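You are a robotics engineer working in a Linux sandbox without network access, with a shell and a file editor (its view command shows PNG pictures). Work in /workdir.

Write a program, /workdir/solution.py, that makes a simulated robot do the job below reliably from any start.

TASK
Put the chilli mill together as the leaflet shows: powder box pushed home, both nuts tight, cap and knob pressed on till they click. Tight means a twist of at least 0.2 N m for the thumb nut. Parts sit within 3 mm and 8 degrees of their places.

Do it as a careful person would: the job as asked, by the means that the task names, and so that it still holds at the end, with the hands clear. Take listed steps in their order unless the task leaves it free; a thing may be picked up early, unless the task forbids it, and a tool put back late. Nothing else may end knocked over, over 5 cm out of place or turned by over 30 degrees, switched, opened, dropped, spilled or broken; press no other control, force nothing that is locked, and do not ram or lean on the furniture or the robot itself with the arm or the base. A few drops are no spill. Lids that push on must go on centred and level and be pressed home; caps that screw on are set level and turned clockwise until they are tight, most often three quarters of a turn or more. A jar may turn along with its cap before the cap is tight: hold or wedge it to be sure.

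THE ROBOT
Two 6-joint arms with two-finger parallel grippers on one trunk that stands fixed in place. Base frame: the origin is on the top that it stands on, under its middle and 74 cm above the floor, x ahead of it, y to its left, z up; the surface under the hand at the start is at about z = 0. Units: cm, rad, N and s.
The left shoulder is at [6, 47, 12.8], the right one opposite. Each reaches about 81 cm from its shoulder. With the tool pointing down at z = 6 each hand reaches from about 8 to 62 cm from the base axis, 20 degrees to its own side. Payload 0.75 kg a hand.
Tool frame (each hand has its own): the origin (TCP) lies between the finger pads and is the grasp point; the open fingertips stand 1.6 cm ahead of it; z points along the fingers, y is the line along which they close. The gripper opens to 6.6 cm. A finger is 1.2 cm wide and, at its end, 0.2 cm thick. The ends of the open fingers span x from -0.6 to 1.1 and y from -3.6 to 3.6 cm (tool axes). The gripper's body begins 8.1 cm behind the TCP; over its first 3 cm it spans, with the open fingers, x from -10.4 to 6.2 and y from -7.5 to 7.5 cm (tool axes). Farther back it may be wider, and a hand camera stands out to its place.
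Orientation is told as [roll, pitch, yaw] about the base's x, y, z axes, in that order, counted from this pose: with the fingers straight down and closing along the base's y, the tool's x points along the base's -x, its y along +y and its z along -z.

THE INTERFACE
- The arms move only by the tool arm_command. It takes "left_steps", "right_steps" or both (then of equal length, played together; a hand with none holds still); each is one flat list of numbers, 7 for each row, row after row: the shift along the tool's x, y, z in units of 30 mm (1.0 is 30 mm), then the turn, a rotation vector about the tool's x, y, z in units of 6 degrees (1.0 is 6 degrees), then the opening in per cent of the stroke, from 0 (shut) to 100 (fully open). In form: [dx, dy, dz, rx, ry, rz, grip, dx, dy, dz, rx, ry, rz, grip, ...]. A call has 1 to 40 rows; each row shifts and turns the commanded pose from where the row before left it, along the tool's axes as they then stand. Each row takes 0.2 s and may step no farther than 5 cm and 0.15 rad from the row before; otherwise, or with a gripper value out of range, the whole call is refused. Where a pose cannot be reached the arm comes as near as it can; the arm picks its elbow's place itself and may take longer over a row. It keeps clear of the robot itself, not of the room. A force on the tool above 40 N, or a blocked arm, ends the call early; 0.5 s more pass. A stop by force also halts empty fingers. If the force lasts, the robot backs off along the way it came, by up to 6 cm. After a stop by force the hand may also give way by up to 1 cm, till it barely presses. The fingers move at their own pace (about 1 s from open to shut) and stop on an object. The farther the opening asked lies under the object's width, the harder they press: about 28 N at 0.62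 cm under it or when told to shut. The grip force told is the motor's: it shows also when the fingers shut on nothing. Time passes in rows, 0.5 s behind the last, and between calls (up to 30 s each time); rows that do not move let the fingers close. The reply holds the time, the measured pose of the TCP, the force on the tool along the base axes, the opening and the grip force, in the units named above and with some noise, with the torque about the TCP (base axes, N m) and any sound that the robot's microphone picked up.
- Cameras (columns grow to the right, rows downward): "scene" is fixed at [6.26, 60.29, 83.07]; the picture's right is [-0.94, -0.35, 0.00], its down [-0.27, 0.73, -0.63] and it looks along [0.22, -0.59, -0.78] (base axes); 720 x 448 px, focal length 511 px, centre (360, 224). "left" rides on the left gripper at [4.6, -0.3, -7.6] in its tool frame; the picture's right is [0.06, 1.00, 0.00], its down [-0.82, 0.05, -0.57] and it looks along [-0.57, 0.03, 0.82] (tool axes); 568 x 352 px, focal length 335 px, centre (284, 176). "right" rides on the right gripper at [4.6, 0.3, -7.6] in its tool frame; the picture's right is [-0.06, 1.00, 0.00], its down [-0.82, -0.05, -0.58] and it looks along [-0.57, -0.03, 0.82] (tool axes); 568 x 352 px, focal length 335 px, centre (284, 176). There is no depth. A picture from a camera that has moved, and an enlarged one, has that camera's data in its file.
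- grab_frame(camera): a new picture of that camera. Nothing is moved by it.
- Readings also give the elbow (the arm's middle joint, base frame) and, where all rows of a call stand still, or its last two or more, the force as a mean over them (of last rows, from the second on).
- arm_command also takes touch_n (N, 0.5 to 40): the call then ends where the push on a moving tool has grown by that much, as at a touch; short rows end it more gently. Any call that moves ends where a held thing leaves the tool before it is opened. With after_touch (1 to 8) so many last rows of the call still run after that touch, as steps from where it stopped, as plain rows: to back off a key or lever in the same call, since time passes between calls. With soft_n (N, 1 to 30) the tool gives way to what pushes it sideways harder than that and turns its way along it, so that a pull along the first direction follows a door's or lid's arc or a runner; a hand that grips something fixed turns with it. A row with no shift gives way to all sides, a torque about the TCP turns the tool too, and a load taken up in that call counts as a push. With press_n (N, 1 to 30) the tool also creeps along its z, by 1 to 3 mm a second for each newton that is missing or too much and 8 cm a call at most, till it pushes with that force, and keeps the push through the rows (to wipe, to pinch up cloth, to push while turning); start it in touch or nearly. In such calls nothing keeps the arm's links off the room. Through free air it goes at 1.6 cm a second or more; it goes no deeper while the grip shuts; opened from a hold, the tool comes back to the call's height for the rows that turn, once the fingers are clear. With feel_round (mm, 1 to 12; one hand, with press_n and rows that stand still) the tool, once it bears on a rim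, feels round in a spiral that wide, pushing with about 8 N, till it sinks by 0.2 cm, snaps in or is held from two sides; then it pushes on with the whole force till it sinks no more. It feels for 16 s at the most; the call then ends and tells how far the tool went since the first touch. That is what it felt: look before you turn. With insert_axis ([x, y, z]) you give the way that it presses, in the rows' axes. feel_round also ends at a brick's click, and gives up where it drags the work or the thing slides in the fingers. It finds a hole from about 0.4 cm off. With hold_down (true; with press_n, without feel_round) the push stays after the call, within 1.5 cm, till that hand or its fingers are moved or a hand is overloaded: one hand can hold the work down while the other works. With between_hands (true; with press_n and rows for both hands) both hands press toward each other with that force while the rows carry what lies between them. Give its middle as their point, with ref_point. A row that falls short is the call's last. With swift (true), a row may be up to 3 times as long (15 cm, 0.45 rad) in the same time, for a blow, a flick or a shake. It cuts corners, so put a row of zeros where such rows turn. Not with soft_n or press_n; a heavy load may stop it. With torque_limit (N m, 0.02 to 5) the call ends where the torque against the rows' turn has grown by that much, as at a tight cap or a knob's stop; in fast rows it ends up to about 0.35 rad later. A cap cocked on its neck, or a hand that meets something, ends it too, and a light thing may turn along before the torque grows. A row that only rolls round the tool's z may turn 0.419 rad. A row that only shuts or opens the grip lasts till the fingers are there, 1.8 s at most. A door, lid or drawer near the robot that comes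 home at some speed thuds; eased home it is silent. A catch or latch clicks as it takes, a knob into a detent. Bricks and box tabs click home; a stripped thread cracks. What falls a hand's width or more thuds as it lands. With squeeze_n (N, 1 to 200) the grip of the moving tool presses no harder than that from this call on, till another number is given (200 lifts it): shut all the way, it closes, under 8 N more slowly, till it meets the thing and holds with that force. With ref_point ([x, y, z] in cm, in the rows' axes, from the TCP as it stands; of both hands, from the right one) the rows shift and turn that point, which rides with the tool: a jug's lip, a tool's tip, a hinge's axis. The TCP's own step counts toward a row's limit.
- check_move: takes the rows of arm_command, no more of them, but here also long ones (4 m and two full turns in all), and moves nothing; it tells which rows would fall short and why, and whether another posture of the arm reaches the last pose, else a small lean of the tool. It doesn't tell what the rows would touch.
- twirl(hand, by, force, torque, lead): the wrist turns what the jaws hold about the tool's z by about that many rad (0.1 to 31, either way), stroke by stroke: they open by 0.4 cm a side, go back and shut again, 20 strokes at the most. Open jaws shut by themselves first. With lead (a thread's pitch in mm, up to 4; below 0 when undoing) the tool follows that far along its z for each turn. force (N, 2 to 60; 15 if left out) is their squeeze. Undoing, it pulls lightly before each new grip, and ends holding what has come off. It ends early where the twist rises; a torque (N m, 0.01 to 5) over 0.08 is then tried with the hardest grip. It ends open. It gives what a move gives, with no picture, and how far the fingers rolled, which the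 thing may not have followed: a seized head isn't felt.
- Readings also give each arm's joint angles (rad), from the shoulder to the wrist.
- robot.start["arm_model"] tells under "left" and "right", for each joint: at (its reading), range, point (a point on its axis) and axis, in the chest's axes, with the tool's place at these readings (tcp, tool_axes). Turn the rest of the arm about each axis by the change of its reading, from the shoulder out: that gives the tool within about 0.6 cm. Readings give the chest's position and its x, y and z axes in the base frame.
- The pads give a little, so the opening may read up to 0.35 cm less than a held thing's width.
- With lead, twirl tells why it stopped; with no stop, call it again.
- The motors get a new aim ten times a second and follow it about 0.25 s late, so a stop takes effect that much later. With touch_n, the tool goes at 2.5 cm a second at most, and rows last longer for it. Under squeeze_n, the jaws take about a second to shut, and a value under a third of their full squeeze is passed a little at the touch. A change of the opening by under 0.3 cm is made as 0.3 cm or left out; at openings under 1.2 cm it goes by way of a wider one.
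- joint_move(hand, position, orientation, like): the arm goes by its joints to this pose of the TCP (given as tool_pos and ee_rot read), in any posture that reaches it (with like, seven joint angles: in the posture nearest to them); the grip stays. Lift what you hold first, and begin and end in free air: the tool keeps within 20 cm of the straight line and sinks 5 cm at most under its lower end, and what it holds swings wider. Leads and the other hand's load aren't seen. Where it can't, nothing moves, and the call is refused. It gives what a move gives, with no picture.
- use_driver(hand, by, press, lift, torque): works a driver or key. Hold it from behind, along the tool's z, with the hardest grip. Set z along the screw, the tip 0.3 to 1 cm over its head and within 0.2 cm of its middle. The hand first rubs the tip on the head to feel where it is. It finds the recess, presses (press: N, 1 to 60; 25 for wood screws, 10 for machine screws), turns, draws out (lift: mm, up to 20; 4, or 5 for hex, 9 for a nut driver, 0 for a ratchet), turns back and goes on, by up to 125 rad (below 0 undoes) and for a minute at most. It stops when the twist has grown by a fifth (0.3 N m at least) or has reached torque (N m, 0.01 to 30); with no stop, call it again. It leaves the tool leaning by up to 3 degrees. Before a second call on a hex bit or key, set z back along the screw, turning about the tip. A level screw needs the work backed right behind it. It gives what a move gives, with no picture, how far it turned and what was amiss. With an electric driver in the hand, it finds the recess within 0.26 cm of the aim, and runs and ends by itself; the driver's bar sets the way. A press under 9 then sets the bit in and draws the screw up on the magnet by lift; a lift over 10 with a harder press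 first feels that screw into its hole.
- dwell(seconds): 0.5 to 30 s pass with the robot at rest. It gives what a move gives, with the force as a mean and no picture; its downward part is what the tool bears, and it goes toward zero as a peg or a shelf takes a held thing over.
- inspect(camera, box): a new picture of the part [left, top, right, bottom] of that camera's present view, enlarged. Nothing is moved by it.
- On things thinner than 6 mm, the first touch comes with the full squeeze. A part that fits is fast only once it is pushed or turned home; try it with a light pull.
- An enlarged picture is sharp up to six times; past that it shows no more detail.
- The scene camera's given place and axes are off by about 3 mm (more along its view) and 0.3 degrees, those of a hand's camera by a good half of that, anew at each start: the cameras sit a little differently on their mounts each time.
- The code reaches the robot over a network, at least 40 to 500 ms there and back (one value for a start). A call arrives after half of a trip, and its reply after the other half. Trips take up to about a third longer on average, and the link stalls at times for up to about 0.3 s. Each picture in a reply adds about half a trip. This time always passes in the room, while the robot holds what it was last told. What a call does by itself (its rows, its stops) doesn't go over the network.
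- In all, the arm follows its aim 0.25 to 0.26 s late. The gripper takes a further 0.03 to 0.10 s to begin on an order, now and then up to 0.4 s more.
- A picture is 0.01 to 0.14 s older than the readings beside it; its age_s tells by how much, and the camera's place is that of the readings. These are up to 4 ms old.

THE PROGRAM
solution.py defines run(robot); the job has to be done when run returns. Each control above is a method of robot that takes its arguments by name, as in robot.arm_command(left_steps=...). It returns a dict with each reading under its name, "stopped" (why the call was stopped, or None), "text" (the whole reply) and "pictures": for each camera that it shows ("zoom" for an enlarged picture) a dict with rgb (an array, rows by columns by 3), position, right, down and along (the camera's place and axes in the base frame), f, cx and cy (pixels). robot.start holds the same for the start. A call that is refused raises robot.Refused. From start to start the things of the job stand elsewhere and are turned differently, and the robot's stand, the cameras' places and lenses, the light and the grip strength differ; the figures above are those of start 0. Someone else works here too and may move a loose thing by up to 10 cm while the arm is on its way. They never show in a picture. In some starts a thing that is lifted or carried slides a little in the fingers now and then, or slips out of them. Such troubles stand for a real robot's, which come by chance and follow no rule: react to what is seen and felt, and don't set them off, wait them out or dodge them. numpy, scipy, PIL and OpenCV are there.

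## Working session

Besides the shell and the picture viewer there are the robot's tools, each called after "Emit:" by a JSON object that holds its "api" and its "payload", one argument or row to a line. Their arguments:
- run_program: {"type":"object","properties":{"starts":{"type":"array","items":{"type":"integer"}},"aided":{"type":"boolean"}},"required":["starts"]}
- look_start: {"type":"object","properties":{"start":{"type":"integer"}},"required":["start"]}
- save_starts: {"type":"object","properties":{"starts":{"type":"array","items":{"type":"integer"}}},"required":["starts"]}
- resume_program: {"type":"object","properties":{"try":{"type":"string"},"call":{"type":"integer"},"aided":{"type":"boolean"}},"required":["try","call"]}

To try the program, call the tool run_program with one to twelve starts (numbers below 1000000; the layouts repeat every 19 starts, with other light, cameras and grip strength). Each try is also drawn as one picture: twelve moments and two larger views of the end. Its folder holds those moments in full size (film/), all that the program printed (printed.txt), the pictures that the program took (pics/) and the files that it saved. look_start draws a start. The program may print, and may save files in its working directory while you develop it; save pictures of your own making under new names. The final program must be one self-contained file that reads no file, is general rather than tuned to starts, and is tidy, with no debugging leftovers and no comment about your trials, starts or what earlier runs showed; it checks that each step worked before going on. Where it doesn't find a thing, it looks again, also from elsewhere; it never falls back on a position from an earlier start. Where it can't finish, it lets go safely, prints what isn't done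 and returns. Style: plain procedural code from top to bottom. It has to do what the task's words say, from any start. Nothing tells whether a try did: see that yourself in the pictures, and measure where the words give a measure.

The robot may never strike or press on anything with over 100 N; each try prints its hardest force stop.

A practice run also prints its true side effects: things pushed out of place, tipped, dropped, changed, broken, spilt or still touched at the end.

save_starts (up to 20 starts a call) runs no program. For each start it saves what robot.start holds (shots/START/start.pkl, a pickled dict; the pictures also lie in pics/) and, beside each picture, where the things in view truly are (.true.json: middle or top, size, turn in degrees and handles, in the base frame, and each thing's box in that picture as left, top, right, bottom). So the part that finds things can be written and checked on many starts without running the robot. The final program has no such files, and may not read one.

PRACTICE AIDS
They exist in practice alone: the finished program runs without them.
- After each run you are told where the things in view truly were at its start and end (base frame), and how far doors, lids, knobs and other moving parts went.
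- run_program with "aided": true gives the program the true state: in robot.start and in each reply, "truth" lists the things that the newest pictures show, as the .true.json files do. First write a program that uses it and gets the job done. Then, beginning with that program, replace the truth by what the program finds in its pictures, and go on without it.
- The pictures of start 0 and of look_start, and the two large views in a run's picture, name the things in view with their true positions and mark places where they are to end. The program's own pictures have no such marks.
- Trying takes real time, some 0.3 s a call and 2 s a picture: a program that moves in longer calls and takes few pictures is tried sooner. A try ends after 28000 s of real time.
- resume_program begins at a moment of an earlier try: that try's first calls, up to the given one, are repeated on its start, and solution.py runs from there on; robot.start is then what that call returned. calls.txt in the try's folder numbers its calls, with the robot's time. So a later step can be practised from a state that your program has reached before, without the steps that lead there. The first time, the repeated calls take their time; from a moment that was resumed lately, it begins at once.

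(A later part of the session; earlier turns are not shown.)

```bash
cd /workdir && ls src dev && wc -l src/*.py && cat build.sh && cat dev/d3.py dev/d3b.py
```

```text
dev:
a5.py
a6.py
a7.py
an1.py
an2.pkl
an2.py
an3.py
an4.py
b1.py
b2.py
b3.py
b4.py
b5.py
b6.py
b7.py
b8.py
b9.py
basic.py
c1.py
c10.py
c11.py
c2.py
c3.py
c4.py
c5.py
c6.py
c7.py
c8.py
c9.py
cams.pkl
d1.py
d2.py
d3.py
d3b.py
d4.py
dl.sh
e1.py
e2.py
e3.py
e4.py
ed.py
edges0.py
f1.py
f2.py
f3.py
f4.py
f5.py
f6.py
g1.py
g2.py
g3.py
g4.py
g5.py
g6.py
g7.py
hooks.py
k1.py
k10.py
k11.py
k2.py
k3.py
k4.py
k5.py
k6.py
k7.py
k8.py
k9.py
kin.py
last.sh
lay.py
lib0.py
m103.pkl
m2.py
m_mill.py
m_parts.py
meas.py
mem.sh
mont.py
none.py
ov.py
s1.py
s2.py
s3.py
s4.py
s5.py
src.py
sum.sh
t1.py
t2.py
t3.py
v1.py
x1.py
z1.py
z2.py
z3.py
z4.py

src:
00_head.py
10_geometry.py
20_shapes.py
30_vision.py
40_arms.py
50_calib.py
60_finding.py
65_mill.py
70_taking.py
75_fitting.py
80_steps.py
90_run.py
    10 src/00_head.py
    86 src/10_geometry.py
   129 src/20_shapes.py
   362 src/30_vision.py
   314 src/40_arms.py
   104 src/50_calib.py
   373 src/60_finding.py
   118 src/65_mill.py
   252 src/70_taking.py
   137 src/75_fitting.py
   303 src/80_steps.py
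    63 src/90_run.py
  2251 total
#!/bin/bash
# usage: build.sh [dev files...]   (no arguments: the clean program)
cd /workdir
cat src/*.py > solution.py
if [ $# -gt 0 ]; then cat dev/hooks.py >> solution.py; for f in "$@"; do cat dev/$f >> solution.py; done; fi
python3 -m py_compile solution.py && wc -l solution.py
# drops in the carry, as the natural slips
DROPS={};ARMED=[None];RNG=[None]
_tk=take
def take(h,name):
    s=_tk(h,name)
    if DROPS.get(name): DROPS[name]-=1;ARMED[0]=h
    return s
_fo=follow
def follow(h,poses,**k):
    if ARMED[0]!=h or len(poses)<6: return _fo(h,poses,**k)
    ARMED[0]=None;A=state['arms'][h];name=A['held']['name']
    cut=int(np.clip(round(RNG[0].uniform(.15,.65)*len(poses)),2,len(poses)-2));poses=poses[:cut+2]
    robot=state['robot'];opening=min(100,100*(A['width']+1.2)/STROKE)
    class Open:
        def arm_command(s,**a):
            r=np.array(a[h+'_steps']).reshape(-1,7);r[-3:,6]=opening;a[h+'_steps']=[float(x) for x in r.ravel()]
            return robot.arm_command(**a)
    state['robot']=Open()
    try: _fo(h,poses,**k)
    finally: state['robot']=robot
    note('#### DROP',name,'at',show(tool(h)));set_fingers(h,0)
    raise Trouble('dropped')
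_st=study
def study(h,k,place,*a):
    P,m=_st(h,k,place,*a);note('  study',k,place[:2],'%.2f'%m,pose_txt(P),truth(k));return P,m
_run3=run
def run(robot):
    rng=RNG[0]=np.random.default_rng(int(abs(robot.start['left_tool_pos'][1])*100)+SEED)
    for n in ALWAYS+list(rng.choice(SOME,COUNT,replace=False)): DROPS[n]=DROPS.get(n,0)+1
    print(DROPS);_run3(robot)
SEED=0;ALWAYS=['spacer','cap'];SOME=['first nut','second nut','knob','crank','bar'];COUNT=2
SEED=1;ALWAYS=['box','spindle','ring','hopper','knob'];SOME=['first nut','crank','bar'];COUNT=1
```

```bash
cd /workdir && cat src/00_head.py src/10_geometry.py src/20_shapes.py
```

```text
"""Put the chilli mill together as its leaflet shows.

Things are found by fitting their shapes to the hand cameras' pictures. The mill is drawn to where both hands reach it;
then one hand fits each part while the other hand's camera watches, and each step is checked before the next."""

import cv2
import numpy as np
from scipy.interpolate import CubicSpline
from scipy.spatial.transform import Rotation

# ---------------------------------------------------------------- geometry

UP = np.array([0.0, 0.0, 1.0])


def turn(vector):
    return Rotation.from_rotvec(vector).as_matrix()


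def turn_of(matrix):
    return Rotation.from_matrix(matrix).as_rotvec()


def frame(origin=(0, 0, 0), axes=None, yaw=0.0):
    pose = np.eye(4)
    pose[:3, :3] = turn(yaw * UP) if axes is None else axes
    pose[:3, 3] = origin
    return pose


def inverse(pose):
    return frame(-pose[:3, :3].T @ pose[:3, 3], pose[:3, :3].T)


def carry(pose, points):
    return np.asarray(points, float) @ pose[:3, :3].T + pose[:3, 3]


def shifted(pose, shift):
    return frame(shift) @ pose


def twisted(pose, twist):
    """The pose shifted by twist[:3] and turned about its own origin by twist[3:]."""
    return frame(pose[:3, 3] + twist[:3], turn(twist[3:]) @ pose[:3, :3])


def twist_between(first, second):
    return np.r_[second[:3, 3] - first[:3, 3], turn_of(second[:3, :3] @ first[:3, :3].T)]


def yaw_of(pose):
    return np.arctan2(pose[1, 0] - pose[0, 1], pose[0, 0] + pose[1, 1])


def tilt_of(pose):
    return np.arccos(np.clip(abs(pose[2, 2]), 0, 1))


def upright(pose):
    return pose[2, 2] > 0.7


def wrap(angle, period=2 * np.pi):
    return (angle + period / 2) % period - period / 2


def heading(angle):
    return np.array([np.cos(angle), np.sin(angle), 0.0])


def unit(vector):
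    return vector / (np.linalg.norm(vector, axis=-1, keepdims=True) + 1e-12)


def cross_matrix(v):
    return np.array([[0, -v[2], v[1]], [v[2], 0, -v[0]], [-v[1], v[0], 0]])


def square_up(axes):
    u, _, v = np.linalg.svd(axes)
    return u @ v


def lever(arm):
    """Maps a twist about one point to the same motion told about a point `arm` farther on."""
    matrix = np.eye(6)
    matrix[:3, 3:] = -cross_matrix(arm)
    return matrix


def spread(shift, angle):
    """Covariance of a twist from its standard deviations, one or three for each half."""
    return np.diag(np.r_[np.broadcast_to(shift, 3), np.broadcast_to(angle, 3)] ** 2.0)


# ---------------------------------------------------------------- the parts, in cm, each in its own frame

# Tints: the least step in lightness, redness and yellowness that a material makes against plain ground.
STEEL = (0, 0, 0)
RED = (0, 0.5, 0)
BRASS = (0, 0, 0.4)
WOOD = (0, 0.2, 0)
BLACK = (-0.4, 0, 0)
CREAM = (0.3, 0, 0)


def block(low, high, tint, weight=1.0, foot=True):
    corners = np.array([low, high], float)
    return {"corners": corners, "place": np.eye(4), "middle": corners.mean(0), "tint": tint, "weight": weight, "foot": foot}


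def lathe(profile, rims, tint, at=(0, 0), weight=1.0, smooth=False):
    """A turned solid: (radius, height) points up its outside and down its inside; `rims` are the sharp ones."""
    profile = np.array(profile, float)
    solid = {"profile": profile, "rims": list(rims), "place": frame((*at, 0)), "middle": profile[:, 1].mean() * UP,
             "tint": tint, "weight": weight}
    if smooth:
        outside = profile[:profile[:, 1].argmax() + 1]
        length = np.r_[0, np.cumsum(np.linalg.norm(np.diff(outside, axis=0), axis=1))]
        solid["curve"] = CubicSpline(length, outside)(np.linspace(0, length[-1], 400))
    return solid


def circle(radius, height, at=(0, 0), weight=1.0):
    return lathe([(radius, height)], [0], STEEL, at, weight)


def placed(shape, pose):
    return [dict(solid, place=pose @ solid["place"]) for solid in shape]


POST_X, POST_TOP, PLATE_TOP, FACE_Y, PIN_X = 5.6, 13.85, 8.6, -5.5, 7.0
TRAY_FLOOR, TRAY_RIM = 0.4, 1.4

SHAPES = {
    "mill": [block((-7.5, -6.5, 0.4), (7.5, 6.5, 1.6), RED, 0.15),
             block((-6.6, -5.5, 1.6), (6.6, 5.5, 7.8), WOOD, 0.4),
             block((-6.9, -5.8, 7.8), (6.9, 5.8, PLATE_TOP), RED),
             circle(2.15, PLATE_TOP + 0.01)]
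            + [lathe([(0.65, PLATE_TOP), (0.65, POST_TOP), (0.28, POST_TOP), (0.28, 15.7), (0, 15.7)], [0, 1], STEEL, (x, 0))
               for x in (-POST_X, POST_X)],
    "tray": [block((-14, -15.5, 0.0), (14, 15.5, 1.2), CREAM)],
    "box": [block((-3.6, -3.6, 0), (3.6, 5.8, 0.4), WOOD, 0.0),
            block((-3.6, -3.6, 0), (-3.2, 5.8, 3.5), WOOD),
            block((3.2, -3.6, 0), (3.6, 5.8, 3.5), WOOD),
            block((-3.6, 5.4, 0), (3.6, 5.8, 3.5), WOOD),
            block((-3.6, -3.6, 0), (3.6, -3.15, 3.5), WOOD, 0.3),
            block((-4.2, -4.2, 0), (4.2, -3.55, 3.97), (-0.3, 0.2, 0)),
            *placed([lathe([(0.48, 0), (0.48, 0.8), (0.89, 0.9), (0.89, 1.75), (0.7, 1.95), (0, 1.95)], [3, 4], BRASS)],
                    frame((0, -4.2, 2.05), turn([np.pi / 2, 0, 0])))],
    "spindle": [lathe([(0.4, 0), (0.4, 1.6)], [], STEEL, weight=0.0),
                lathe([(0, 1.6), (1.42, 1.6), (1.3, 2.3), (0.62, 3.7), (0, 3.7)], [1], BLACK),
                lathe([(0.45, 3.7), (0.45, 10.4), (0, 10.4)], [0, 1], STEEL),
                block((-0.31, -0.31, 10.4), (0.31, 0.31, 12.0), STEEL),
                lathe([(0.29, 12.0), (0.29, 13.3), (0.2, 13.4), (0, 13.4)], [1], STEEL)],
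    "ring": [lathe([(2.1, 0), (2.1, 2.1), (1.57, 2.1), (1.6, 0)], [0, 1, 2, 3], BLACK)],
    "hopper": [lathe([(2.5, 0), (2.5, 1.2), (2.95, 1.8), (3.46, 2.4), (3.81, 3.2), (4.05, 4.0), (4.25, 4.8), (4.05, 4.8),
                      (3.6, 3.2), (3.2, 2.4), (2.2, 1.3), (2.2, 0)], [0, 6, 7], BRASS)],
    "bar": [block((-6.7, -1.2, 0), (6.7, 1.2, 0.7), RED), circle(0.49, 0.71)]
           + [circle(0.35, 0.71, (x, 0)) for x in (-POST_X, POST_X)],
    "nut": [lathe([(0.7, 0), (0.7, 0.4), (1.3, 0.4), (1.3, 1.35), (1.25, 1.4), (0.32, 1.4), (0.32, 0)], [2, 3, 5], BRASS)],
    "spacer": [lathe([(0.95, 0), (0.95, 1.95), (0.5, 1.95)], [0, 1], STEEL),
               lathe([(0.5, 1.95), (0.5, 0), (0, 0)], [0], BLACK)],
    "crank": [block((-1.1, -1, 0), (1.1, 1, 1.55), BLACK),
              block((1.1, -1, 0.1), (8.0, 1, 0.68), BLACK),
              block((-0.34, -0.34, 1.55), (0.34, 0.34, 1.56), BLACK, 0.6),
              lathe([(0.35, 0.68), (0.35, 2.62), (0.27, 2.7), (0, 2.7)], [1], STEEL, (PIN_X, 0))],
    "cap": [lathe([(0.9, 0), (0.9, 0.7), (0.9, 1.3), (0.8, 1.7), (0.5, 1.9), (0, 2.0)], [0], STEEL, smooth=True),
            lathe([(0.31, 0.1), (0.42, 0), (0.9, 0)], [], STEEL, weight=0.0),
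            lathe([(0, 0.1), (0.31, 0.1)], [1], BLACK, weight=2.0)],
    "knob": [lathe([(0.93, 0), (0.85, 0.5), (0.91, 1), (1.07, 1.5), (1.25, 2), (1.34, 2.5), (1.23, 3), (0.85, 3.37),
                    (0, 3.5)], [0], WOOD, smooth=True)],
}
SHAPES["stand"] = [block((-2.5, -2.5, -0.4), (2.5, 2.5, 1.6), WOOD)] + SHAPES["spindle"]
SHAPES["burr"] = SHAPES["spindle"][1:2]

# How a part may lie after a fall: its roll about its own x, and for each such roll the places to pinch it and its widths
# there, along that x and across it, where the fingers can take it so.
TUMBLES = {
    "spindle": {1.67: ([frame((0, 0, z)) for z in (7.5, 5.2, 9.7)], 0.9, None)},
    "ring": {np.pi / 2: ([frame((0, 0, 1.05))], 4.2, 2.1)},
    "hopper": {1.22: ([frame((4.0 * side, 0, 4.1), turn([0, 0.27 * side, 0])) for side in (-1, 1)], 0.25, None)},
    "bar": {np.pi / 2: ([frame((0, 0.2, 0.35))], None, 0.7)},
    "nut": {np.pi / 2: ([frame((0, 0, 0.9))], 2.6, 1.4), np.pi: ([frame((0, 0, 0.6))], 2.6, None)},
    "spacer": {np.pi / 2: ([frame((0, 0, 1.0))], 1.9, 1.95)},
    "crank": {np.pi / 2: ([frame((PIN_X, 0, 1.8))], 0.7, None), -np.pi / 2: ([frame((PIN_X, 0, 1.8))], 0.7, None),
              np.pi: ([frame((0, 0, 0.6))], None, 2.0)},
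    "cap": {np.pi / 2: ([frame((0, 0, 0.9))], 1.8, 2.0)},
    "knob": {1.41: ([frame((0, 0, 2.4))], 2.65, 3.5)},
}

# Paints: bounds on lightness, redness and yellowness, counted from the tray's, and the share of a part that has them.
RED_PAINT = ((-9, 0.45, -0.2), (9, 9, 0.3), 0.4)
BRASS_PAINT = ((-9, 0.05, 0.45), (9, 0.8, 9), 0.5)
WOOD_PAINT = ((-9, 0.12, 0.08), (9, 0.45, 0.45), 0.6)
GREY_PAINT = ((-0.75, -0.14, -0.25), (9, 0.1, 0.1), 0.5)
PAINTS = {
    "mill": RED_PAINT, "bar": RED_PAINT, "hopper": BRASS_PAINT, "nut": BRASS_PAINT,
    "box": WOOD_PAINT, "stand": WOOD_PAINT, "knob": WOOD_PAINT,
    "tray": ((-0.6, -0.1, -0.1), (0.6, 0.1, 0.1), 0.5),
    "spindle": ((-9, -0.14, -0.2), (9, 0.14, 0.12), 0.4),
    "burr": ((-9, -0.14, -0.2), (-0.3, 0.14, 0.12), 0.5),
    "ring": ((-1.4, -0.14, -0.2), (-0.3, 0.08, 0.03), 0.6),
    "spacer": ((-0.45, -0.1, -0.08), (0.6, 0.08, 0.08), 0.5),
    "crank": ((-9, -0.14, -0.2), (-0.65, 0.12, 0.1), 0.6),
    "cap": ((-0.2, -0.18, -0.3), (9, 0.03, -0.055), 0.07),
}

# Where each part belongs, in the mill's frame: its front is -y and the crank points to the back.
SEATS = {
    "box": frame((0, FACE_Y + 3.6, 1.6)),
    "spindle": frame((0, 0, 6.2)),
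    "ring": frame((0, 0, 7.8)),
    "hopper": frame((0, 0, PLATE_TOP)),
    "bar": frame((0, 0, POST_TOP)),
    "first nut": frame((-POST_X, 0, POST_TOP + 0.7)),
    "second nut": frame((POST_X, 0, POST_TOP + 0.7)),
    "spacer": frame((0, 0, POST_TOP + 0.7)),
    "crank": frame((0, 0, 16.6), yaw=np.pi / 2),
    "cap": frame((0, 0, 18.15)),
    "knob": frame((0, PIN_X, 17.3)),
}
```

```bash
cd /workdir && cat src/60_finding.py
```

```text
# ---------------------------------------------------------------- finding things

SIDE = {"left": 1, "right": -1}
HIGH = 24.0                                 # at this height the empty fingers clear everything on the table
STANCES = ((0, 7), (0.25, 11), (0.45, 16))  # for a look at the mill: the hand's lean, and how far it stands back

# How each thing is sought: the height of its foot, the yaws to try, and the least rating that counts as found.
SOUGHT = {
    "mill": (0.0, np.arange(18) * np.pi / 18, 1.1),
    "tray": (0.0, np.radians(np.arange(-12, 13, 4)), 1.3),
    "box": (TRAY_FLOOR, np.arange(24) * np.pi / 12, 1.0),
    "spindle": (TRAY_FLOOR + 0.4, np.arange(6) * np.pi / 12, 1.6),
    "ring": (TRAY_FLOOR, [0], 1.0),
    "hopper": (TRAY_FLOOR, [0], 1.0),
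    "bar": (1.2, np.arange(18) * np.pi / 18, 1.35),
    "nut": (TRAY_FLOOR, [0], 1.4),
    "spacer": (TRAY_FLOOR, [0], 1.0),
    "crank": (0.9, np.arange(24) * np.pi / 12, 1.1),
    "cap": (TRAY_FLOOR, [0], 0.3),
    "knob": (TRAY_FLOOR, [0], 1.8),
}
FAINT = ("spacer", "cap")                   # on their sides these hardly stand out from the tray


def kind_of(name):
    return name.split()[-1]


def on_bench(points):
    """Where the mill may stand: within reach, and short of the leaflet with its pictures of it."""
    return (points[..., 0] > 4) & (points[..., 0] < 47) & (np.abs(points[..., 1]) < 60)


def taken_up(points, margin=0.0):
    """Which points lie over the mill, or by the leaflet that leans back behind the trays."""
    ahead, aside, up = (points - np.mean([state["things"][hand + " tray"][:3, 3] for hand in HANDS], axis=0)).T
    over_mill = (np.abs(carry(inverse(mill_place()), points)[:, :2]) < np.array([7.5, 6.5]) + margin).all(1)
    return over_mill | (ahead > 15.5 + up / 2) & (np.abs(aside) < 29)


def open_ground(points):
    """Where a loose part may lie: within reach, and clear of the mill, the leaflet and the arms' feet."""
    clear = ~taken_up(points)
    for arm in state["arms"].values():
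        clear &= np.linalg.norm((points - arm["shoulder"])[:, :2], axis=1) > 11
    return clear & (points[:, 0] > 4) & (points[:, 0] < 60) & (np.abs(points[:, 1]) < 60)


def park(hand):
    travel(hand, hand_pose((20, SIDE[hand] * 33, 27), 0.0), HIGH, opening=STROKE)


def make_room(hand):
    if np.linalg.norm(tool(hand)[:2, 3] - mill_place()[:2, 3]) < 24:
        park(hand)


def lookout(hand, x, y):
    """Look down on the table round a point, from high up."""
    pose = hand_pose((x - 12, y, 30), 0.0)
    while posture(hand, pose) is None:
        shoulder = state["arms"][hand]["shoulder"]
        away = np.linalg.norm(pose[:2, 3] - shoulder[:2])
        pose = shifted(pose, np.sign(30 - away) * heading(bearing_from(hand, pose[:3, 3])))
        pose = hand_pose(pose[:3, 3], np.arctan2(y - pose[1, 3], x - pose[0, 3]))
    travel(hand, pose, HIGH, opening=STROKE)
    return look(hand)


def learn_white(view):
    """Take the camera's colour cast from the tray that fills most of this view."""
    pixels = np.argwhere(view["covered"][::4, ::4] == 0)[:, ::-1] * 4
    spots = on_level(view, pixels, TRAY_FLOOR)
    column, row = pixels[(spots[:, 0] < 45) & (np.abs(np.abs(spots[:, 1]) - 28) < 17)].T
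    tones = view["tones"][row, column]
    view["white"] = np.median(tones[tones[:, 0] > np.percentile(tones[:, 0], 90) - 0.35], axis=0)
    state["arms"][view["hand"]]["white"] = view["white"]


def sought_as(kind, pose):
    """The shape by which a thing is known in this pose: the upright spindle together with its stand."""
    return "stand" if kind == "spindle" and upright(pose) else kind


def middle_of(kind, pose):
    points = surface(SHAPES[kind], pose)
    return (points.min(0) + points.max(0)) / 2


def rating(view, kind, found, plain=False):
    """How well the view shows a fitted thing's edges and paint; of a faint one that is all grey if `plain`."""
    pose = found["pose"]
    whole = sought_as(kind, pose)
    marked = "burr" if whole == "spindle" else whole
    paint = GREY_PAINT if kind in FAINT and (plain or not upright(pose)) else PAINTS[marked]
    return (likeness(view, SHAPES[whole], pose) + found["share"]) * paint_share(view, SHAPES[marked], paint, pose)


def least_rating(kind, pose, again):
    """The rating at which a thing counts as found, or as seen again where it has been found."""
    if upright(pose):
        return SOUGHT[kind][2] * (0.8 if again else 1.0)
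    return (0.7 if kind in ("spindle", *FAINT) else 1.1) * (0.55 if again else 1.0)


def fit_thing(view, kind, guess, shift, height, tilt=None):
    """Fit a thing that lies on the table, with these doubts of its place, its height and its tilt."""
    tilt = tilt or ({"crank": 0.18, "bar": 0.03}.get(kind, 0.012) if upright(guess) else 0.06)
    yaw = 0.001 if len(SOUGHT[kind][1]) == 1 and tilt_of(guess) < 0.5 else 0.1
    return fit([view], SHAPES[sought_as(kind, guess)], guess, spread((shift, shift, height), (tilt, tilt, yaw)))


def lying(kind, roll):
    """The pose of a part that is rolled about its own x and rests on a tray's floor, round the origin."""
    on_pin = -0.14 if kind == "crank" and roll == np.pi else 0.0
    pose = frame(axes=turn([0, on_pin, 0]) @ turn([roll, 0, 0]))
    points = surface(SHAPES[kind], pose)
    return shifted(pose, np.r_[-(points.min(0) + points.max(0))[:2] / 2, TRAY_FLOOR - points[:, 2].min()])


def spot(view, kind, allowed=open_ground, height=0.3, tilt=None, fallen=False, again=False):
    """The pose of the best thing of this kind in the view, or None. It has to stand upright unless it may have fallen."""
    stances = [(frame(SOUGHT[kind][0] * UP), SOUGHT[kind][1])]
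    for roll in TUMBLES.get(kind, ()) if fallen else ():
        count = 32 if kind in ("spindle", "bar", "crank") else 1 if roll == np.pi else 12
        stances.append((lying(kind, roll), np.arange(count) * 2 * np.pi / count))
    best, pose = 0.0, None
    for stance, yaws in stances:
        whole = sought_as(kind, stance)
        for guess in scan(view, SHAPES[whole], PAINTS[whole], stance, yaws, allowed, 4):
            found = fit_thing(view, kind, guess, 0.4 + height / 2, height, tilt)
            merit = rating(view, kind, found)
            if merit > max(best, least_rating(kind, found["pose"], again)):
                best, pose = merit, found["pose"]
    return pose


def hand_shape(width, tips=((0.9, 0.8, -0.5, 1.5),)):
    """The hand as blocks, each told by half its width, its thickness and its two ends; the tips ample if not given."""
    steps = (*tips, (1.3, 2.2, -3.0, -0.5), (1.8, 4.0, -8.1, -3.0))
    return [block((-10.4, -7.5, -16), (6.2, 7.5, -8.1), BLACK)] + [
        block((-wide, side * width / 2, back), (wide + 0.2, side * (width / 2 + thick), front), BLACK)
        for wide, thick, back, front in steps for side in (-1, 1)]


def built(but=None):
    """The mill with the parts that are on it, as one shape."""
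    return SHAPES["mill"] + [solid for name, seat in state["fitted"].items() if name != but
                             for solid in placed(SHAPES[kind_of(name)], seat)]


def in_the_way(view, but=None):
    """What may hide something in this view: the other hand, and the parts that are held."""
    hand = other(view["hand"])
    tapered = ((0.2, 0.3, 1.1, 1.6), (0.4, 0.5, 0.4, 1.1), (0.65, 0.8, -0.5, 0.4))
    solids = [(hand_shape(state["arms"][hand]["width"], tapered), tool(hand))]
    for holder, arm in state["arms"].items():
        if arm["held"] and arm["held"]["name"] != but:
            solids.append((SHAPES[kind_of(arm["held"]["name"])], tool(holder) @ arm["held"]["pose"]))
    return solids


def fit_mill(view, guess, slack=0.0):
    """Fit the mill near the guess; tells too how far that is from where it is taken to be, in standard deviations."""
    rows, noise = seeming_motion(view)
    doubt = rows @ state["doubt"] @ rows.T + 2 * noise
    found = fit([view], built(), guess, doubt + spread((slack, slack, 0), (0, 0, slack / 10)), in_the_way)
    miss = twist_between(mill_place(), found["pose"])
    return dict(found, surprise=np.sqrt(miss @ np.linalg.solve(doubt + 2 * found["doubt"], miss)))


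def sight_mill(view, learning=True):
    """The mill's pose as this view shows it, or None. It is sought farther off unless it shows clearly where it was."""
    def merit(found):
        red = paint_share(view, SHAPES["mill"], RED_PAINT, found["pose"])
        return (found["count"] > 20) * red * found["share"] - 0.08 * (found["surprise"] > 3)

    known = mill_place()
    fits = [fit_mill(view, known, 0.4)]
    if merit(fits[0]) < 0.55:
        fits.append(fit_mill(view, known, 1.8))
        anywhere = spot(view, "mill", on_bench, 1.0, 0.04)
        if anywhere is not None:
            yaw = yaw_of(known) + wrap(yaw_of(anywhere) - yaw_of(known), np.pi)
            fits.append(fit_mill(view, frame((*anywhere[:2, 3], 0), yaw=yaw), 1.1))
    found = max(fits, key=merit)
    if merit(found) < 0.42:
        set_mill_place(known, 1.0, 0.05)
        return None
    if found["surprise"] > 3:
        set_mill_place(found["pose"], 1.0, 0.1)
    return learn(view, found) if learning or found["surprise"] > 3 else found["pose"]


def view_mill(hand, yaw, stances):
    """Look at the mill with the camera facing about that way; tells the view and the mill's pose in it."""
    centre = mill_place()[:3, 3]
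    inward = -heading(bearing_from(hand, centre))
    for lean, back, nearer in [(lean, back, nearer) for nearer in range(0, 16, 3) for lean, back in stances]:
        pose = hand_pose(centre + (24 - 6 * lean) * UP - back * heading(yaw) + nearer * inward, yaw, lean)
        if posture(hand, pose) is not None and pose[0, 3] > 9:
            travel(hand, pose, HIGH)
            view = look(hand)
            return view, sight_mill(view)
    return None, None


def label_shows(view, mill):
    """Whether the face at the mill's -y bears the light label; None if the view doesn't show that face."""
    across, up = np.meshgrid(np.linspace(-1, 1, 16), np.linspace(0, 1, 4))
    lightness = []
    for x, z, percentile in ((3.2 * across, 5.6 + up, 70), (4.2 * np.sign(across) + 1.8 * across, 3 + 3 * up, 50)):
        points = carry(mill, np.dstack([x, 0 * x + FACE_Y, z]).reshape(-1, 3))
        pixels = project(view, points)
        seen = in_sight(view, pixels)
        if unit(points.mean(0) - view["camera"][:3, 3]) @ mill[:3, 1] < 0.3 or seen.mean() < 0.35:
            return None
        lightness.append(np.percentile(sample(view["tones"], pixels[None, seen])[0, :, 0], percentile))
    return bool(lightness[0] - lightness[1] > 0.47)


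def study_mill(hand):
    """Find the mill, calibrate this hand on it from several sides, and tell its front from its back if they show."""
    for x, y in ((32, 3 * SIDE[hand]), (36, -6 * SIDE[hand]), (22, 0), (32, 12 * SIDE[hand]), (44, 0)):
        if sight_mill(lookout(hand, x, y)) is not None:
            break
    else:
        raise Trouble("the mill was not found")
    toward = bearing_from(hand, mill_place()[:3, 3]) + 0.5 * SIDE[hand]
    square = toward + np.clip(wrap(yaw_of(mill_place()) + np.pi / 2 - toward, np.pi), -1.0, 1.0)
    for yaw, stances in ((square, STANCES[::-1]), (square + (0.9 if square < toward else -0.9), STANCES)):
        view, mill = view_mill(hand, yaw, stances)
        for half_turn in (0, np.pi) if mill is not None else ():
            label = label_shows(view, mill @ frame(yaw=half_turn))
            if label is not None and not state["front known"]:
                state["mean"][-1] += half_turn + np.pi * (not label)
                state["front known"] = True


def study_tray(hand):
    """Find the hand's tray and keep a view that is centred on it."""
    for x, y in ((33, mill_place()[1, 3] + 29 * SIDE[hand]), (33, 22 * SIDE[hand]), (33, 36 * SIDE[hand])):
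        view = lookout(hand, x, y)
        tray = spot(view, "tray", lambda points: SIDE[hand] * points[:, 1] > 8)
        if tray is not None:
            state["things"][hand + " tray"] = tray
            return
    raise Trouble("the %s tray was not found" % hand)


def survey():
    """Find the mill and the trays and calibrate both hands, all from scratch."""
    start_calibration()
    set_mill_place(frame((32, 0, 0)), 0.1, 0.01)
    state.update({"front known": False, "watcher": None})
    for hand in HANDS[::-1]:
        learn_white(lookout(hand, 32, 32 * SIDE[hand]))
    for hand in HANDS:
        study_mill(hand)
        study_tray(hand)
    for hand in HANDS:
        if not state["front known"]:
            make_room(other(hand))
            study_mill(hand)
    insist(state["front known"], "the mill's front was not told from its back")


def watch(hand, point, yaw, distance, leans=(0.0, 0.2, 0.4, 0.6), allowed=lambda pose: True):
    """Aim the hand's camera at a point from that far off, facing `yaw`, with the first lean that is within reach."""
    for lean in leans:
        pose = hand_pose(point, yaw, lean) @ frame((0.47 * distance - 4.6, 0, 7.6 - 0.88 * distance))
        if posture(hand, pose) is not None and allowed(pose):
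            travel(hand, pose, HIGH, opening=STROKE)
            return True
    return False


def roomy(pose):
    return not taken_up(surface(hand_shape(STROKE), pose), 3.0).any()


def stances_for(kind, yaw):
    """The poses in which a part may rest, round the origin. The crank lies along this yaw, and may lie aslant."""
    if kind == "crank":
        return [frame(yaw=yaw + half_turn) @ lying(kind, roll)
                for roll in (0.0, -0.45, 0.45, *TUMBLES[kind]) for half_turn in (0, np.pi)]
    return [frame(yaw=yaw) @ lying(kind, roll)
            for roll in (0.0, *TUMBLES[kind]) for yaw in np.arange(12 if roll % np.pi else 1) * np.pi / 6]


def study(hand, kind, place, yaw=0.0):
    """How a part lies at this place, by close looks from three sides; tells its likeliest pose and the rating of that.

    The cap is tried as well where the spacer is sought, so as not to take the one for the other."""
    stances = [(part, stance) for part in (FAINT if kind == "spacer" else [kind]) for stance in stances_for(part, yaw)]
    zoom, height, tilt = (2.0, 0.7, None) if kind == "crank" else (3.0, 0.35, 0.06 if kind == "nut" else None)
    poses, ratings = [], []
    for aside in (0, -1.7, 1.7, -1.1, 1.1, -0.5, 0.5):
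        if watch(hand, place, bearing_from(hand, place) + aside, 22, (0.3, 0.2, 0.1), roomy):
            view = look(hand, place, zoom)
            fits = [fit_thing(view, part, shifted(stance, place * [1, 1, 0]), 0.55, height, tilt) for part, stance in stances]
            poses.append([found["pose"] for found in fits])
            ratings.append([rating(view, part, found, plain=True) for (part, _), found in zip(stances, fits)])
            best = np.mean(ratings, axis=0).argmax()
            place = (place + middle_of(stances[best][0], poses[-1][best])) / 2
            if len(ratings) == 3 or np.mean(ratings, axis=0)[best] < 0.5:
                break
    if not ratings or stances[best][0] != kind:
        return None, 0.0
    pose = poses[0][best]
    return twisted(pose, np.mean([twist_between(pose, each[best]) for each in poses], axis=0)), np.mean(ratings, axis=0)[best]


def without_mill(view):
    """The view with the mill blanked out, as its studs look like small parts."""
    widened = project(view, surface(built(), mill_place()))[:, None] + [(-9, -9), (-9, 9), (9, -9), (9, 9)]
    cv2.fillConvexPoly(view["covered"], cv2.convexHull(widened.reshape(-1, 2).astype(np.int32)), 1)
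    return view


def may_have_fallen(hand, kind):
    """Whether something has gone wrong with such a part or, if a fall hardly changes its looks, with any on its side."""
    return kind in state["upset"] or kind in ("nut", *FAINT) and any(PARTS[part]["hand"] == hand for part in state["upset"])


def spot_faint(hand, view, kind, count, least, studied):
    """The pose of a faint part that may have fallen, by a study of so many of the likeliest places; or None."""
    standing = spot(view, kind)
    for place in ([] if standing is None else [middle_of(kind, standing)]) + specks(view, open_ground, count):
        if all(np.linalg.norm((place - earlier)[:2]) > 1.2 for earlier in studied):
            studied.append(place)
            pose, merit = study(hand, kind, place)
            if merit > least:
                return pose
    return None


def spot_closely(hand, view, kind):
    """The pose of the best part of this kind in the view, or None; made sure of by closer looks where it may lie badly."""
    upset = may_have_fallen(hand, kind)
    rough = spot(view, kind, fallen=upset)
    if rough is None or not (upset or kind == "crank"):
        return rough
    middle = middle_of(kind, rough)
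    pose, merit = study(hand, kind, middle, yaw_of(rough)) if kind in ("nut", "crank") else (None, 0.0)
    if pose is not None:
        return pose if merit > 1.2 else None
    lookout(hand, *middle[:2])
    return spot(look(hand, middle, 2.5), kind, lambda spots: np.linalg.norm((spots - middle)[:, :2], axis=1) < 3,
                fallen=upset, again=True)


def lookouts(hand):
    """Views of the hand's side of the table, first those round its tray."""
    x, y = state["things"][hand + " tray"][:2, 3]
    for dx, dy in ((1, 0), (8, -9), (8, 9), (-9, -9), (-9, 9), (16, 0), (0, -20), (0, 20), (-16, 0)):
        yield without_mill(lookout(hand, x + dx, np.clip(y + dy * SIDE[hand], -52, 52)))


def search_for(hand, kind):
    """Look for a part, and for a faint one that may have fallen twice, the second time more thoroughly.

    Tells the view and the part's pose."""
    studying = kind in FAINT and may_have_fallen(hand, kind)
    for count, least in ((3, 0.9), (7, 0.78))[:1 + studying]:
        studied = []
        for view in lookouts(hand):
            pose = spot_faint(hand, view, kind, count, least, studied) if studying else spot_closely(hand, view, kind)
            if pose is not None:
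                return view, pose
    raise Trouble("the %s was not found" % kind)
```

```bash
cd /workdir && cat src/70_taking.py
```

```text
# ---------------------------------------------------------------- taking parts

ALL_ROUND = np.arange(16) * np.pi / 8
ACROSS = (0.0, np.pi)                       # facing along the posts, square to the view of the hand that watches
BESIDE_POSTS = (-2.3, -1.57, -0.85, 0.85, 1.57, 2.3)      # the facings at which a leaning hand clears them
PAD = frame((-0.2, 0, 0))                   # the pads' middle lies a little to the side of the TCP


def upright_grips(height, yaws=ALL_ROUND):
    return [hand_pose((0, 0, height), yaw) @ PAD for yaw in yaws]


# For each part: the hand that fits it, the tool's possible poses on it, its width there, the ways that the tool
# may face at the mill, and the height over its seat at which it is brought in.
PARTS = {
    "box": {"hand": "left", "grips": [hand_pose((-1.9 * np.cos(yaw), -3.7, 3.0), yaw) for yaw in ACROSS], "width": 1.0},
    "spindle": {"hand": "left", "grips": upright_grips(9.6, ALL_ROUND[::4]), "width": 0.9, "facings": ACROSS, "over": 4.2},
    "ring": {"hand": "left", "grips": [hand_pose((0, 0, 2.6), yaw, 0.7) @ frame((-0.1, 0, -0.1)) for yaw in ALL_ROUND],
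             "width": 4.2, "facings": (np.pi / 2,), "over": 13.3},
    "hopper": {"hand": "left", "width": 0.25, "facings": (0.0,), "over": 12.3,
               "grips": [frame(yaw=yaw) @ frame((0, -4.15, 4.8), turn([0.27, 0, 0]) @ FINGERS_DOWN) @ PAD
                         for yaw in ALL_ROUND]},
    "bar": {"hand": "right", "grips": upright_grips(1.1, ACROSS), "width": 2.4, "facings": ACROSS, "over": 6.7},
    "nut": {"hand": "right", "grips": [hand_pose((0, 0, 1.9), yaw) for yaw in ALL_ROUND], "width": 2.6,
            "facings": ACROSS, "over": 2.8},
    "spacer": {"hand": "right", "grips": upright_grips(1.9), "width": 1.9, "facings": ACROSS, "over": 6.0},
    "crank": {"hand": "right", "grips": upright_grips(2.2, ACROSS), "width": 2.0, "facings": ACROSS, "over": 4.0},
    "cap": {"hand": "right", "grips": upright_grips(2.05), "width": 1.8, "facings": ACROSS, "over": 2.5},
    "knob": {"hand": "right", "grips": upright_grips(3.2), "width": 2.65, "facings": ACROSS, "over": 4.0},
}


def along(pose, distance):
    return pose @ frame((0, 0, distance))


def held_pose(hand):
    return tool(hand) @ state["arms"][hand]["held"]["pose"]


def tool_for(hand, pose):
    """Where the tool has to be for the held part to have this pose."""
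    return pose @ inverse(state["arms"][hand]["held"]["pose"])


def strain(hand, poses):
    """How awkward it is for the arm to take up these poses."""
    cost = 0.0
    for pose in poses:
        joints = posture(hand, pose)
        if joints is None:
            return np.inf
        cost += max(0, stretch(hand, pose) - 54) ** 2 / 10 + 0.3 * joints[3] ** 2 + 0.1 * joints[5] ** 2
    return cost


def neighbours(hand, name, view, pose):
    """Points on what stands round a part: the mill, the tray's rim, the empty stand and other loose parts in the view."""
    points = [surface(built(), mill_place()), surface(SHAPES["tray"], state["things"][hand + " tray"])]
    points[1][:, 2] = np.where(points[1][:, 2] > points[1][:, 2].mean(), TRAY_RIM, 0.0)
    if name == "spindle" and upright(pose):
        state["things"]["stand"] = pose
    elif "stand" in state["things"]:
        points.append(surface(SHAPES["stand"][:1], state["things"]["stand"]))
    loose = {kind_of(part) for part in SEATS if part not in state["fitted"] and part != name
             and PARTS[kind_of(part)]["hand"] == hand}
    for kind in sorted(loose):
        near = spot(view, kind, lambda spots: np.abs(np.linalg.norm((spots - pose[:3, 3])[:, :2], axis=1) - 9) < 7)
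        if near is not None:
            points.append(surface(SHAPES[sought_as(kind, near)], near))
    return np.vstack(points)


def crowding(pose, opening, points):
    """How badly the hand at this pose comes too near the points."""
    points = carry(inverse(pose), points)
    gap = min(np.maximum(solid["corners"].min(0) - points, points - solid["corners"].max(0)).max(1).min()
              for solid in hand_shape(opening))
    return 10 * max(0, 1.0 - gap) ** 2


def seat_of(name):
    """A part's place in the mill's frame. The knob's follows the crank, which droops a little."""
    if name == "knob" and "crank" in state["fitted"]:
        return frame(carry(state["fitted"]["crank"], (PIN_X, 0, 2.7)) - 2.0 * UP)
    return SEATS[name]


def seats_for(name, grip, facings):
    """The turns of the part's seat at which the tool, in this grip, faces one of these ways."""
    return [frame(seat_of(name)[:3, 3], yaw=yaw - facing(grip)) for yaw in facings] if facings else [seat_of(name)]


def awkwardness(hand, pose, width, points, failed):
    """The cost of gripping at this pose of the tool: for the arm, for what stands near, and if the like has failed."""
    return (strain(hand, [pose, shifted(pose, 3 * UP)]) + crowding(pose, width + 1.6, points)
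            + crowding(along(pose, -3.5), STROKE, points)
            + sum(4.0 for tried in failed if np.linalg.norm(twist_between(tried, pose)[3:]) < 0.6))


def best_grip(hand, name, pose, points, failed):
    """The grip and the turn of the seat that suit the arm best, both where the part lies and at the mill, and their cost."""
    part, choices = PARTS[kind_of(name)], []
    for grip in grips_for(kind_of(name), pose):
        here = awkwardness(hand, pose @ grip, part["width"], points, failed)
        for seat in seats_for(name, grip, part.get("facings") if upright(pose) else BESIDE_POSTS):
            there = mill_place() @ seat @ grip
            choices.append((here + strain(hand, [there, shifted(there, part.get("over", 2) * UP)]), grip, seat, here))
    cost, grip, seat, here = min(choices, key=lambda choice: choice[0])
    return grip, seat, here if cost < np.inf else cost


def seen_at(view, kind, guess, shift, height, tilt=None):
    """The part's pose if the view shows it near the guess, else None."""
    found = fit_thing(view, kind, guess, shift, height, tilt)
    return found["pose"] if rating(view, kind, found) > least_rating(kind, guess, True) else None


def holds(hand, width):
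    return -0.4 < state["arms"][hand]["width"] - width < 0.25


def grasp(hand, name, pose, grip, width):
    """Close in on a part by sight and shut the fingers on it where it is that wide; tells whether it is in the hand."""
    kind, opening = kind_of(name), width + 1.6
    travel(hand, within_reach(hand, along(pose @ grip, -7)), HIGH - 4, opening=STROKE)
    pose = seen_at(look(hand), kind, pose, 0.6, 0.3)
    if pose is None:
        return None
    slide(hand, within_reach(hand, along(pose @ grip, -3.5)))
    pose = seen_at(look(hand), kind, pose, 0.25, 0.25)
    if pose is None:
        return None
    set_fingers(hand, opening)
    short = creep(hand, pose @ grip, way=(pose @ grip)[:3, 2], gaps=(2.2, 1.3, 0.6, 0.25, 0.0), beyond=0.2)
    if short < (0.4 if upright(pose) and kind != "bar" else 0.9):       # by what lies low, the fingertips may meet the tray
        set_fingers(hand, 0, squeeze_n=200)
    if holds(hand, width):
        grip = along(grip, -short) if short > 0.3 else grip
        state["arms"][hand]["held"] = {"name": name, "pose": inverse(grip), "width": width, "from": pose}
        slide(hand, within_reach(hand, shifted(tool(hand), 3.5 * UP)), step=0.9)
        if holds(hand, width):
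            return True
    let_go(hand, opening, -5 * tool(hand)[:3, 2])
    return False


def settled(kind, roll):
    """The roll nearest to this one at which the part rests."""
    return min([0.0, *TUMBLES.get(kind, ())], key=lambda rest: abs(wrap(rest - roll)))


def roll_of(kind, pose):
    return settled(kind, np.arctan2(pose[2, 1], pose[2, 2]))


def moves_for(kind, pose):
    """The ways to lay a part better: a grip, the part's width in it, the roll at which it is let go, and a cost.

    A fallen part is set up by a hand that leans one way to take it and the other way to let it go, or is only shifted."""
    if upright(pose):
        return [(frame((PIN_X, 0, 0)) @ grip, 0.7, 0.0, 3 * abs(grip[1, 1])) for grip in upright_grips(3.05, ALL_ROUND[::2])]
    roll = roll_of(kind, pose)
    pinches, wide, long = TUMBLES[kind][roll]
    side, level, tips, moves = np.sign(roll), frame(axes=turn([-roll, 0, 0])), PAD @ frame((0, 0, -1.0)), []
    righted = roll - side * min(abs(roll) - 0.05, 1.42 if wide else 0.9)
    if wide:
        for lean, let_go_at, cost in ((0.8, righted, 0), (-0.58, righted, 0), (0.3, roll, 3), (-0.3, roll, 3), (0, roll, 4)):
            leaning = level @ hand_pose((0, 0, 0), np.pi / 2 * (side if lean >= 0 else -side), lean) @ tips
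            moves += [(pinch @ leaning, wide, let_go_at, cost) for pinch in pinches]
    if long:
        pinch = frame((0, SHAPES[kind][0]["profile"][-1, 0], long / 2)) if wide else pinches[0]      # over the bore
        moves += [(pinch @ level @ hand_pose((0, 0, 0), yaw) @ tips, long, roll if wide else righted, 3.5) for yaw in ACROSS]
    return moves


def grips_for(kind, pose):
    """The grips that take a part on from this pose: to its seat if it stands, else to stand."""
    if upright(pose):
        return PARTS[kind]["grips"]
    return [grip for grip, _, let_go_at, _ in moves_for(kind, pose) if let_go_at != roll_of(kind, pose)]


def bare_places(hand, view, size):
    """Places on the tray where the view shows nothing round a thing of this size, or least; each with the share not bare."""
    bare = cv2.blur(painted(view, PAINTS["tray"]).astype(np.float32), (5, 5)) > 0.8
    x, y = np.meshgrid(*[np.linspace(-half, half, int(3 * half)) for half in size[:2] / 2 + 1.8])
    ground, tray, places = np.dstack([x, y, 0 * x + TRAY_FLOOR]).reshape(-1, 3), state["things"][hand + " tray"], []
    for x, y in np.mgrid[-10:11:2, -12:13:2].reshape(2, -1).T:
        for yaw in ALL_ROUND[::2]:
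            if np.all(np.abs(carry(frame((x, y, 0), yaw=yaw), ground)[:, :2]) < (13, 14.5)):
                place = frame((*carry(tray, (x, y, 0))[:2], 0), yaw=yaw_of(tray) + yaw)
                pixels = project(view, carry(place, ground))
                column, row = pixels[in_sight(view, pixels)].astype(int).T
                places.append((1 - bare[row, column].sum() / len(ground), place))
    mixed = [places[index] for index in np.random.default_rng(0).permutation(len(places))]
    return sorted(mixed, key=lambda place: place[0])[:100]


def lay_better(hand, name, view, pose, points, failed):
    """Move a part that lies badly to a bare place: a fallen one so that it stands, the crank so that its hub is free."""
    kind = kind_of(name)
    grip, width, roll, _ = min(moves_for(kind, pose),
                               key=lambda move: awkwardness(hand, pose @ move[0], move[1], points, failed) + move[3])
    if posture(hand, pose @ grip) is None:
        raise Trouble("the %s lies out of reach" % name)
    lowered, rest = lying(kind, roll), lying(kind, settled(kind, roll))
    next_grips = grips_for(kind, rest)
    next_grips = next_grips[::len(next_grips) // 5 + 1]

    def cost(share, place):
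        away = twist_between(pose @ grip, place @ lowered @ grip)
        return (60 * share + awkwardness(hand, place @ lowered @ grip, width, points, ())
                + min(awkwardness(hand, place @ rest @ then, width, points, ()) for then in next_grips)
                + 0.3 * np.linalg.norm(away[3:]) + 0.03 * np.linalg.norm(away[:3]))

    size = np.ptp(surface(SHAPES[kind], rest), axis=0)
    place = min(bare_places(hand, view, size), key=lambda choice: cost(*choice))[1]
    outcome = grasp(hand, name, pose, grip, width)
    if outcome:
        goal = tool_for(hand, place @ lowered)
        travel(hand, shifted(goal, 1.8 * UP), 9.0 if upright(pose) else HIGH - 4, step=2.2)
        creep(hand, goal, foot(hand), gaps=(1.2, 0.8, 0.4, 0.0), within=0.5, patience=0.5)
        let_go(hand, width + 1.6, -5 * tool(hand)[:3, 2])
    failed[:] = [] if outcome else failed + [pose @ grip] * (outcome is False)
    return outcome


def take(hand, name):
    """Find a part, lay it better if need be, and pick it up; tells its seat, turned to suit the grip."""
    kind, failed, laid = kind_of(name), [], 0
    for attempt in range(12):
        if failed or attempt > laid + 1:
            state["upset"].add(kind)
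        view, pose = search_for(hand, kind)
        points = neighbours(hand, name, view, pose)
        grip, seat, cost = best_grip(hand, name, pose, points, failed)
        if upright(pose):
            badly = kind == "crank" and (cost > 1.5 + 3 * laid or tilt_of(pose) > 0.2)
        else:
            badly = kind != "spindle" or cost > 3 + 3 * laid
        if badly:
            laid += bool(lay_better(hand, name, view, pose, points, failed))
            continue
        insist(cost < np.inf, "the %s lies out of reach" % name)
        outcome = grasp(hand, name, pose, grip, PARTS[kind]["width"])
        if outcome:
            return seat
        failed += [pose @ grip] * (outcome is False)
    raise Trouble("the %s could not be picked up" % name)
```

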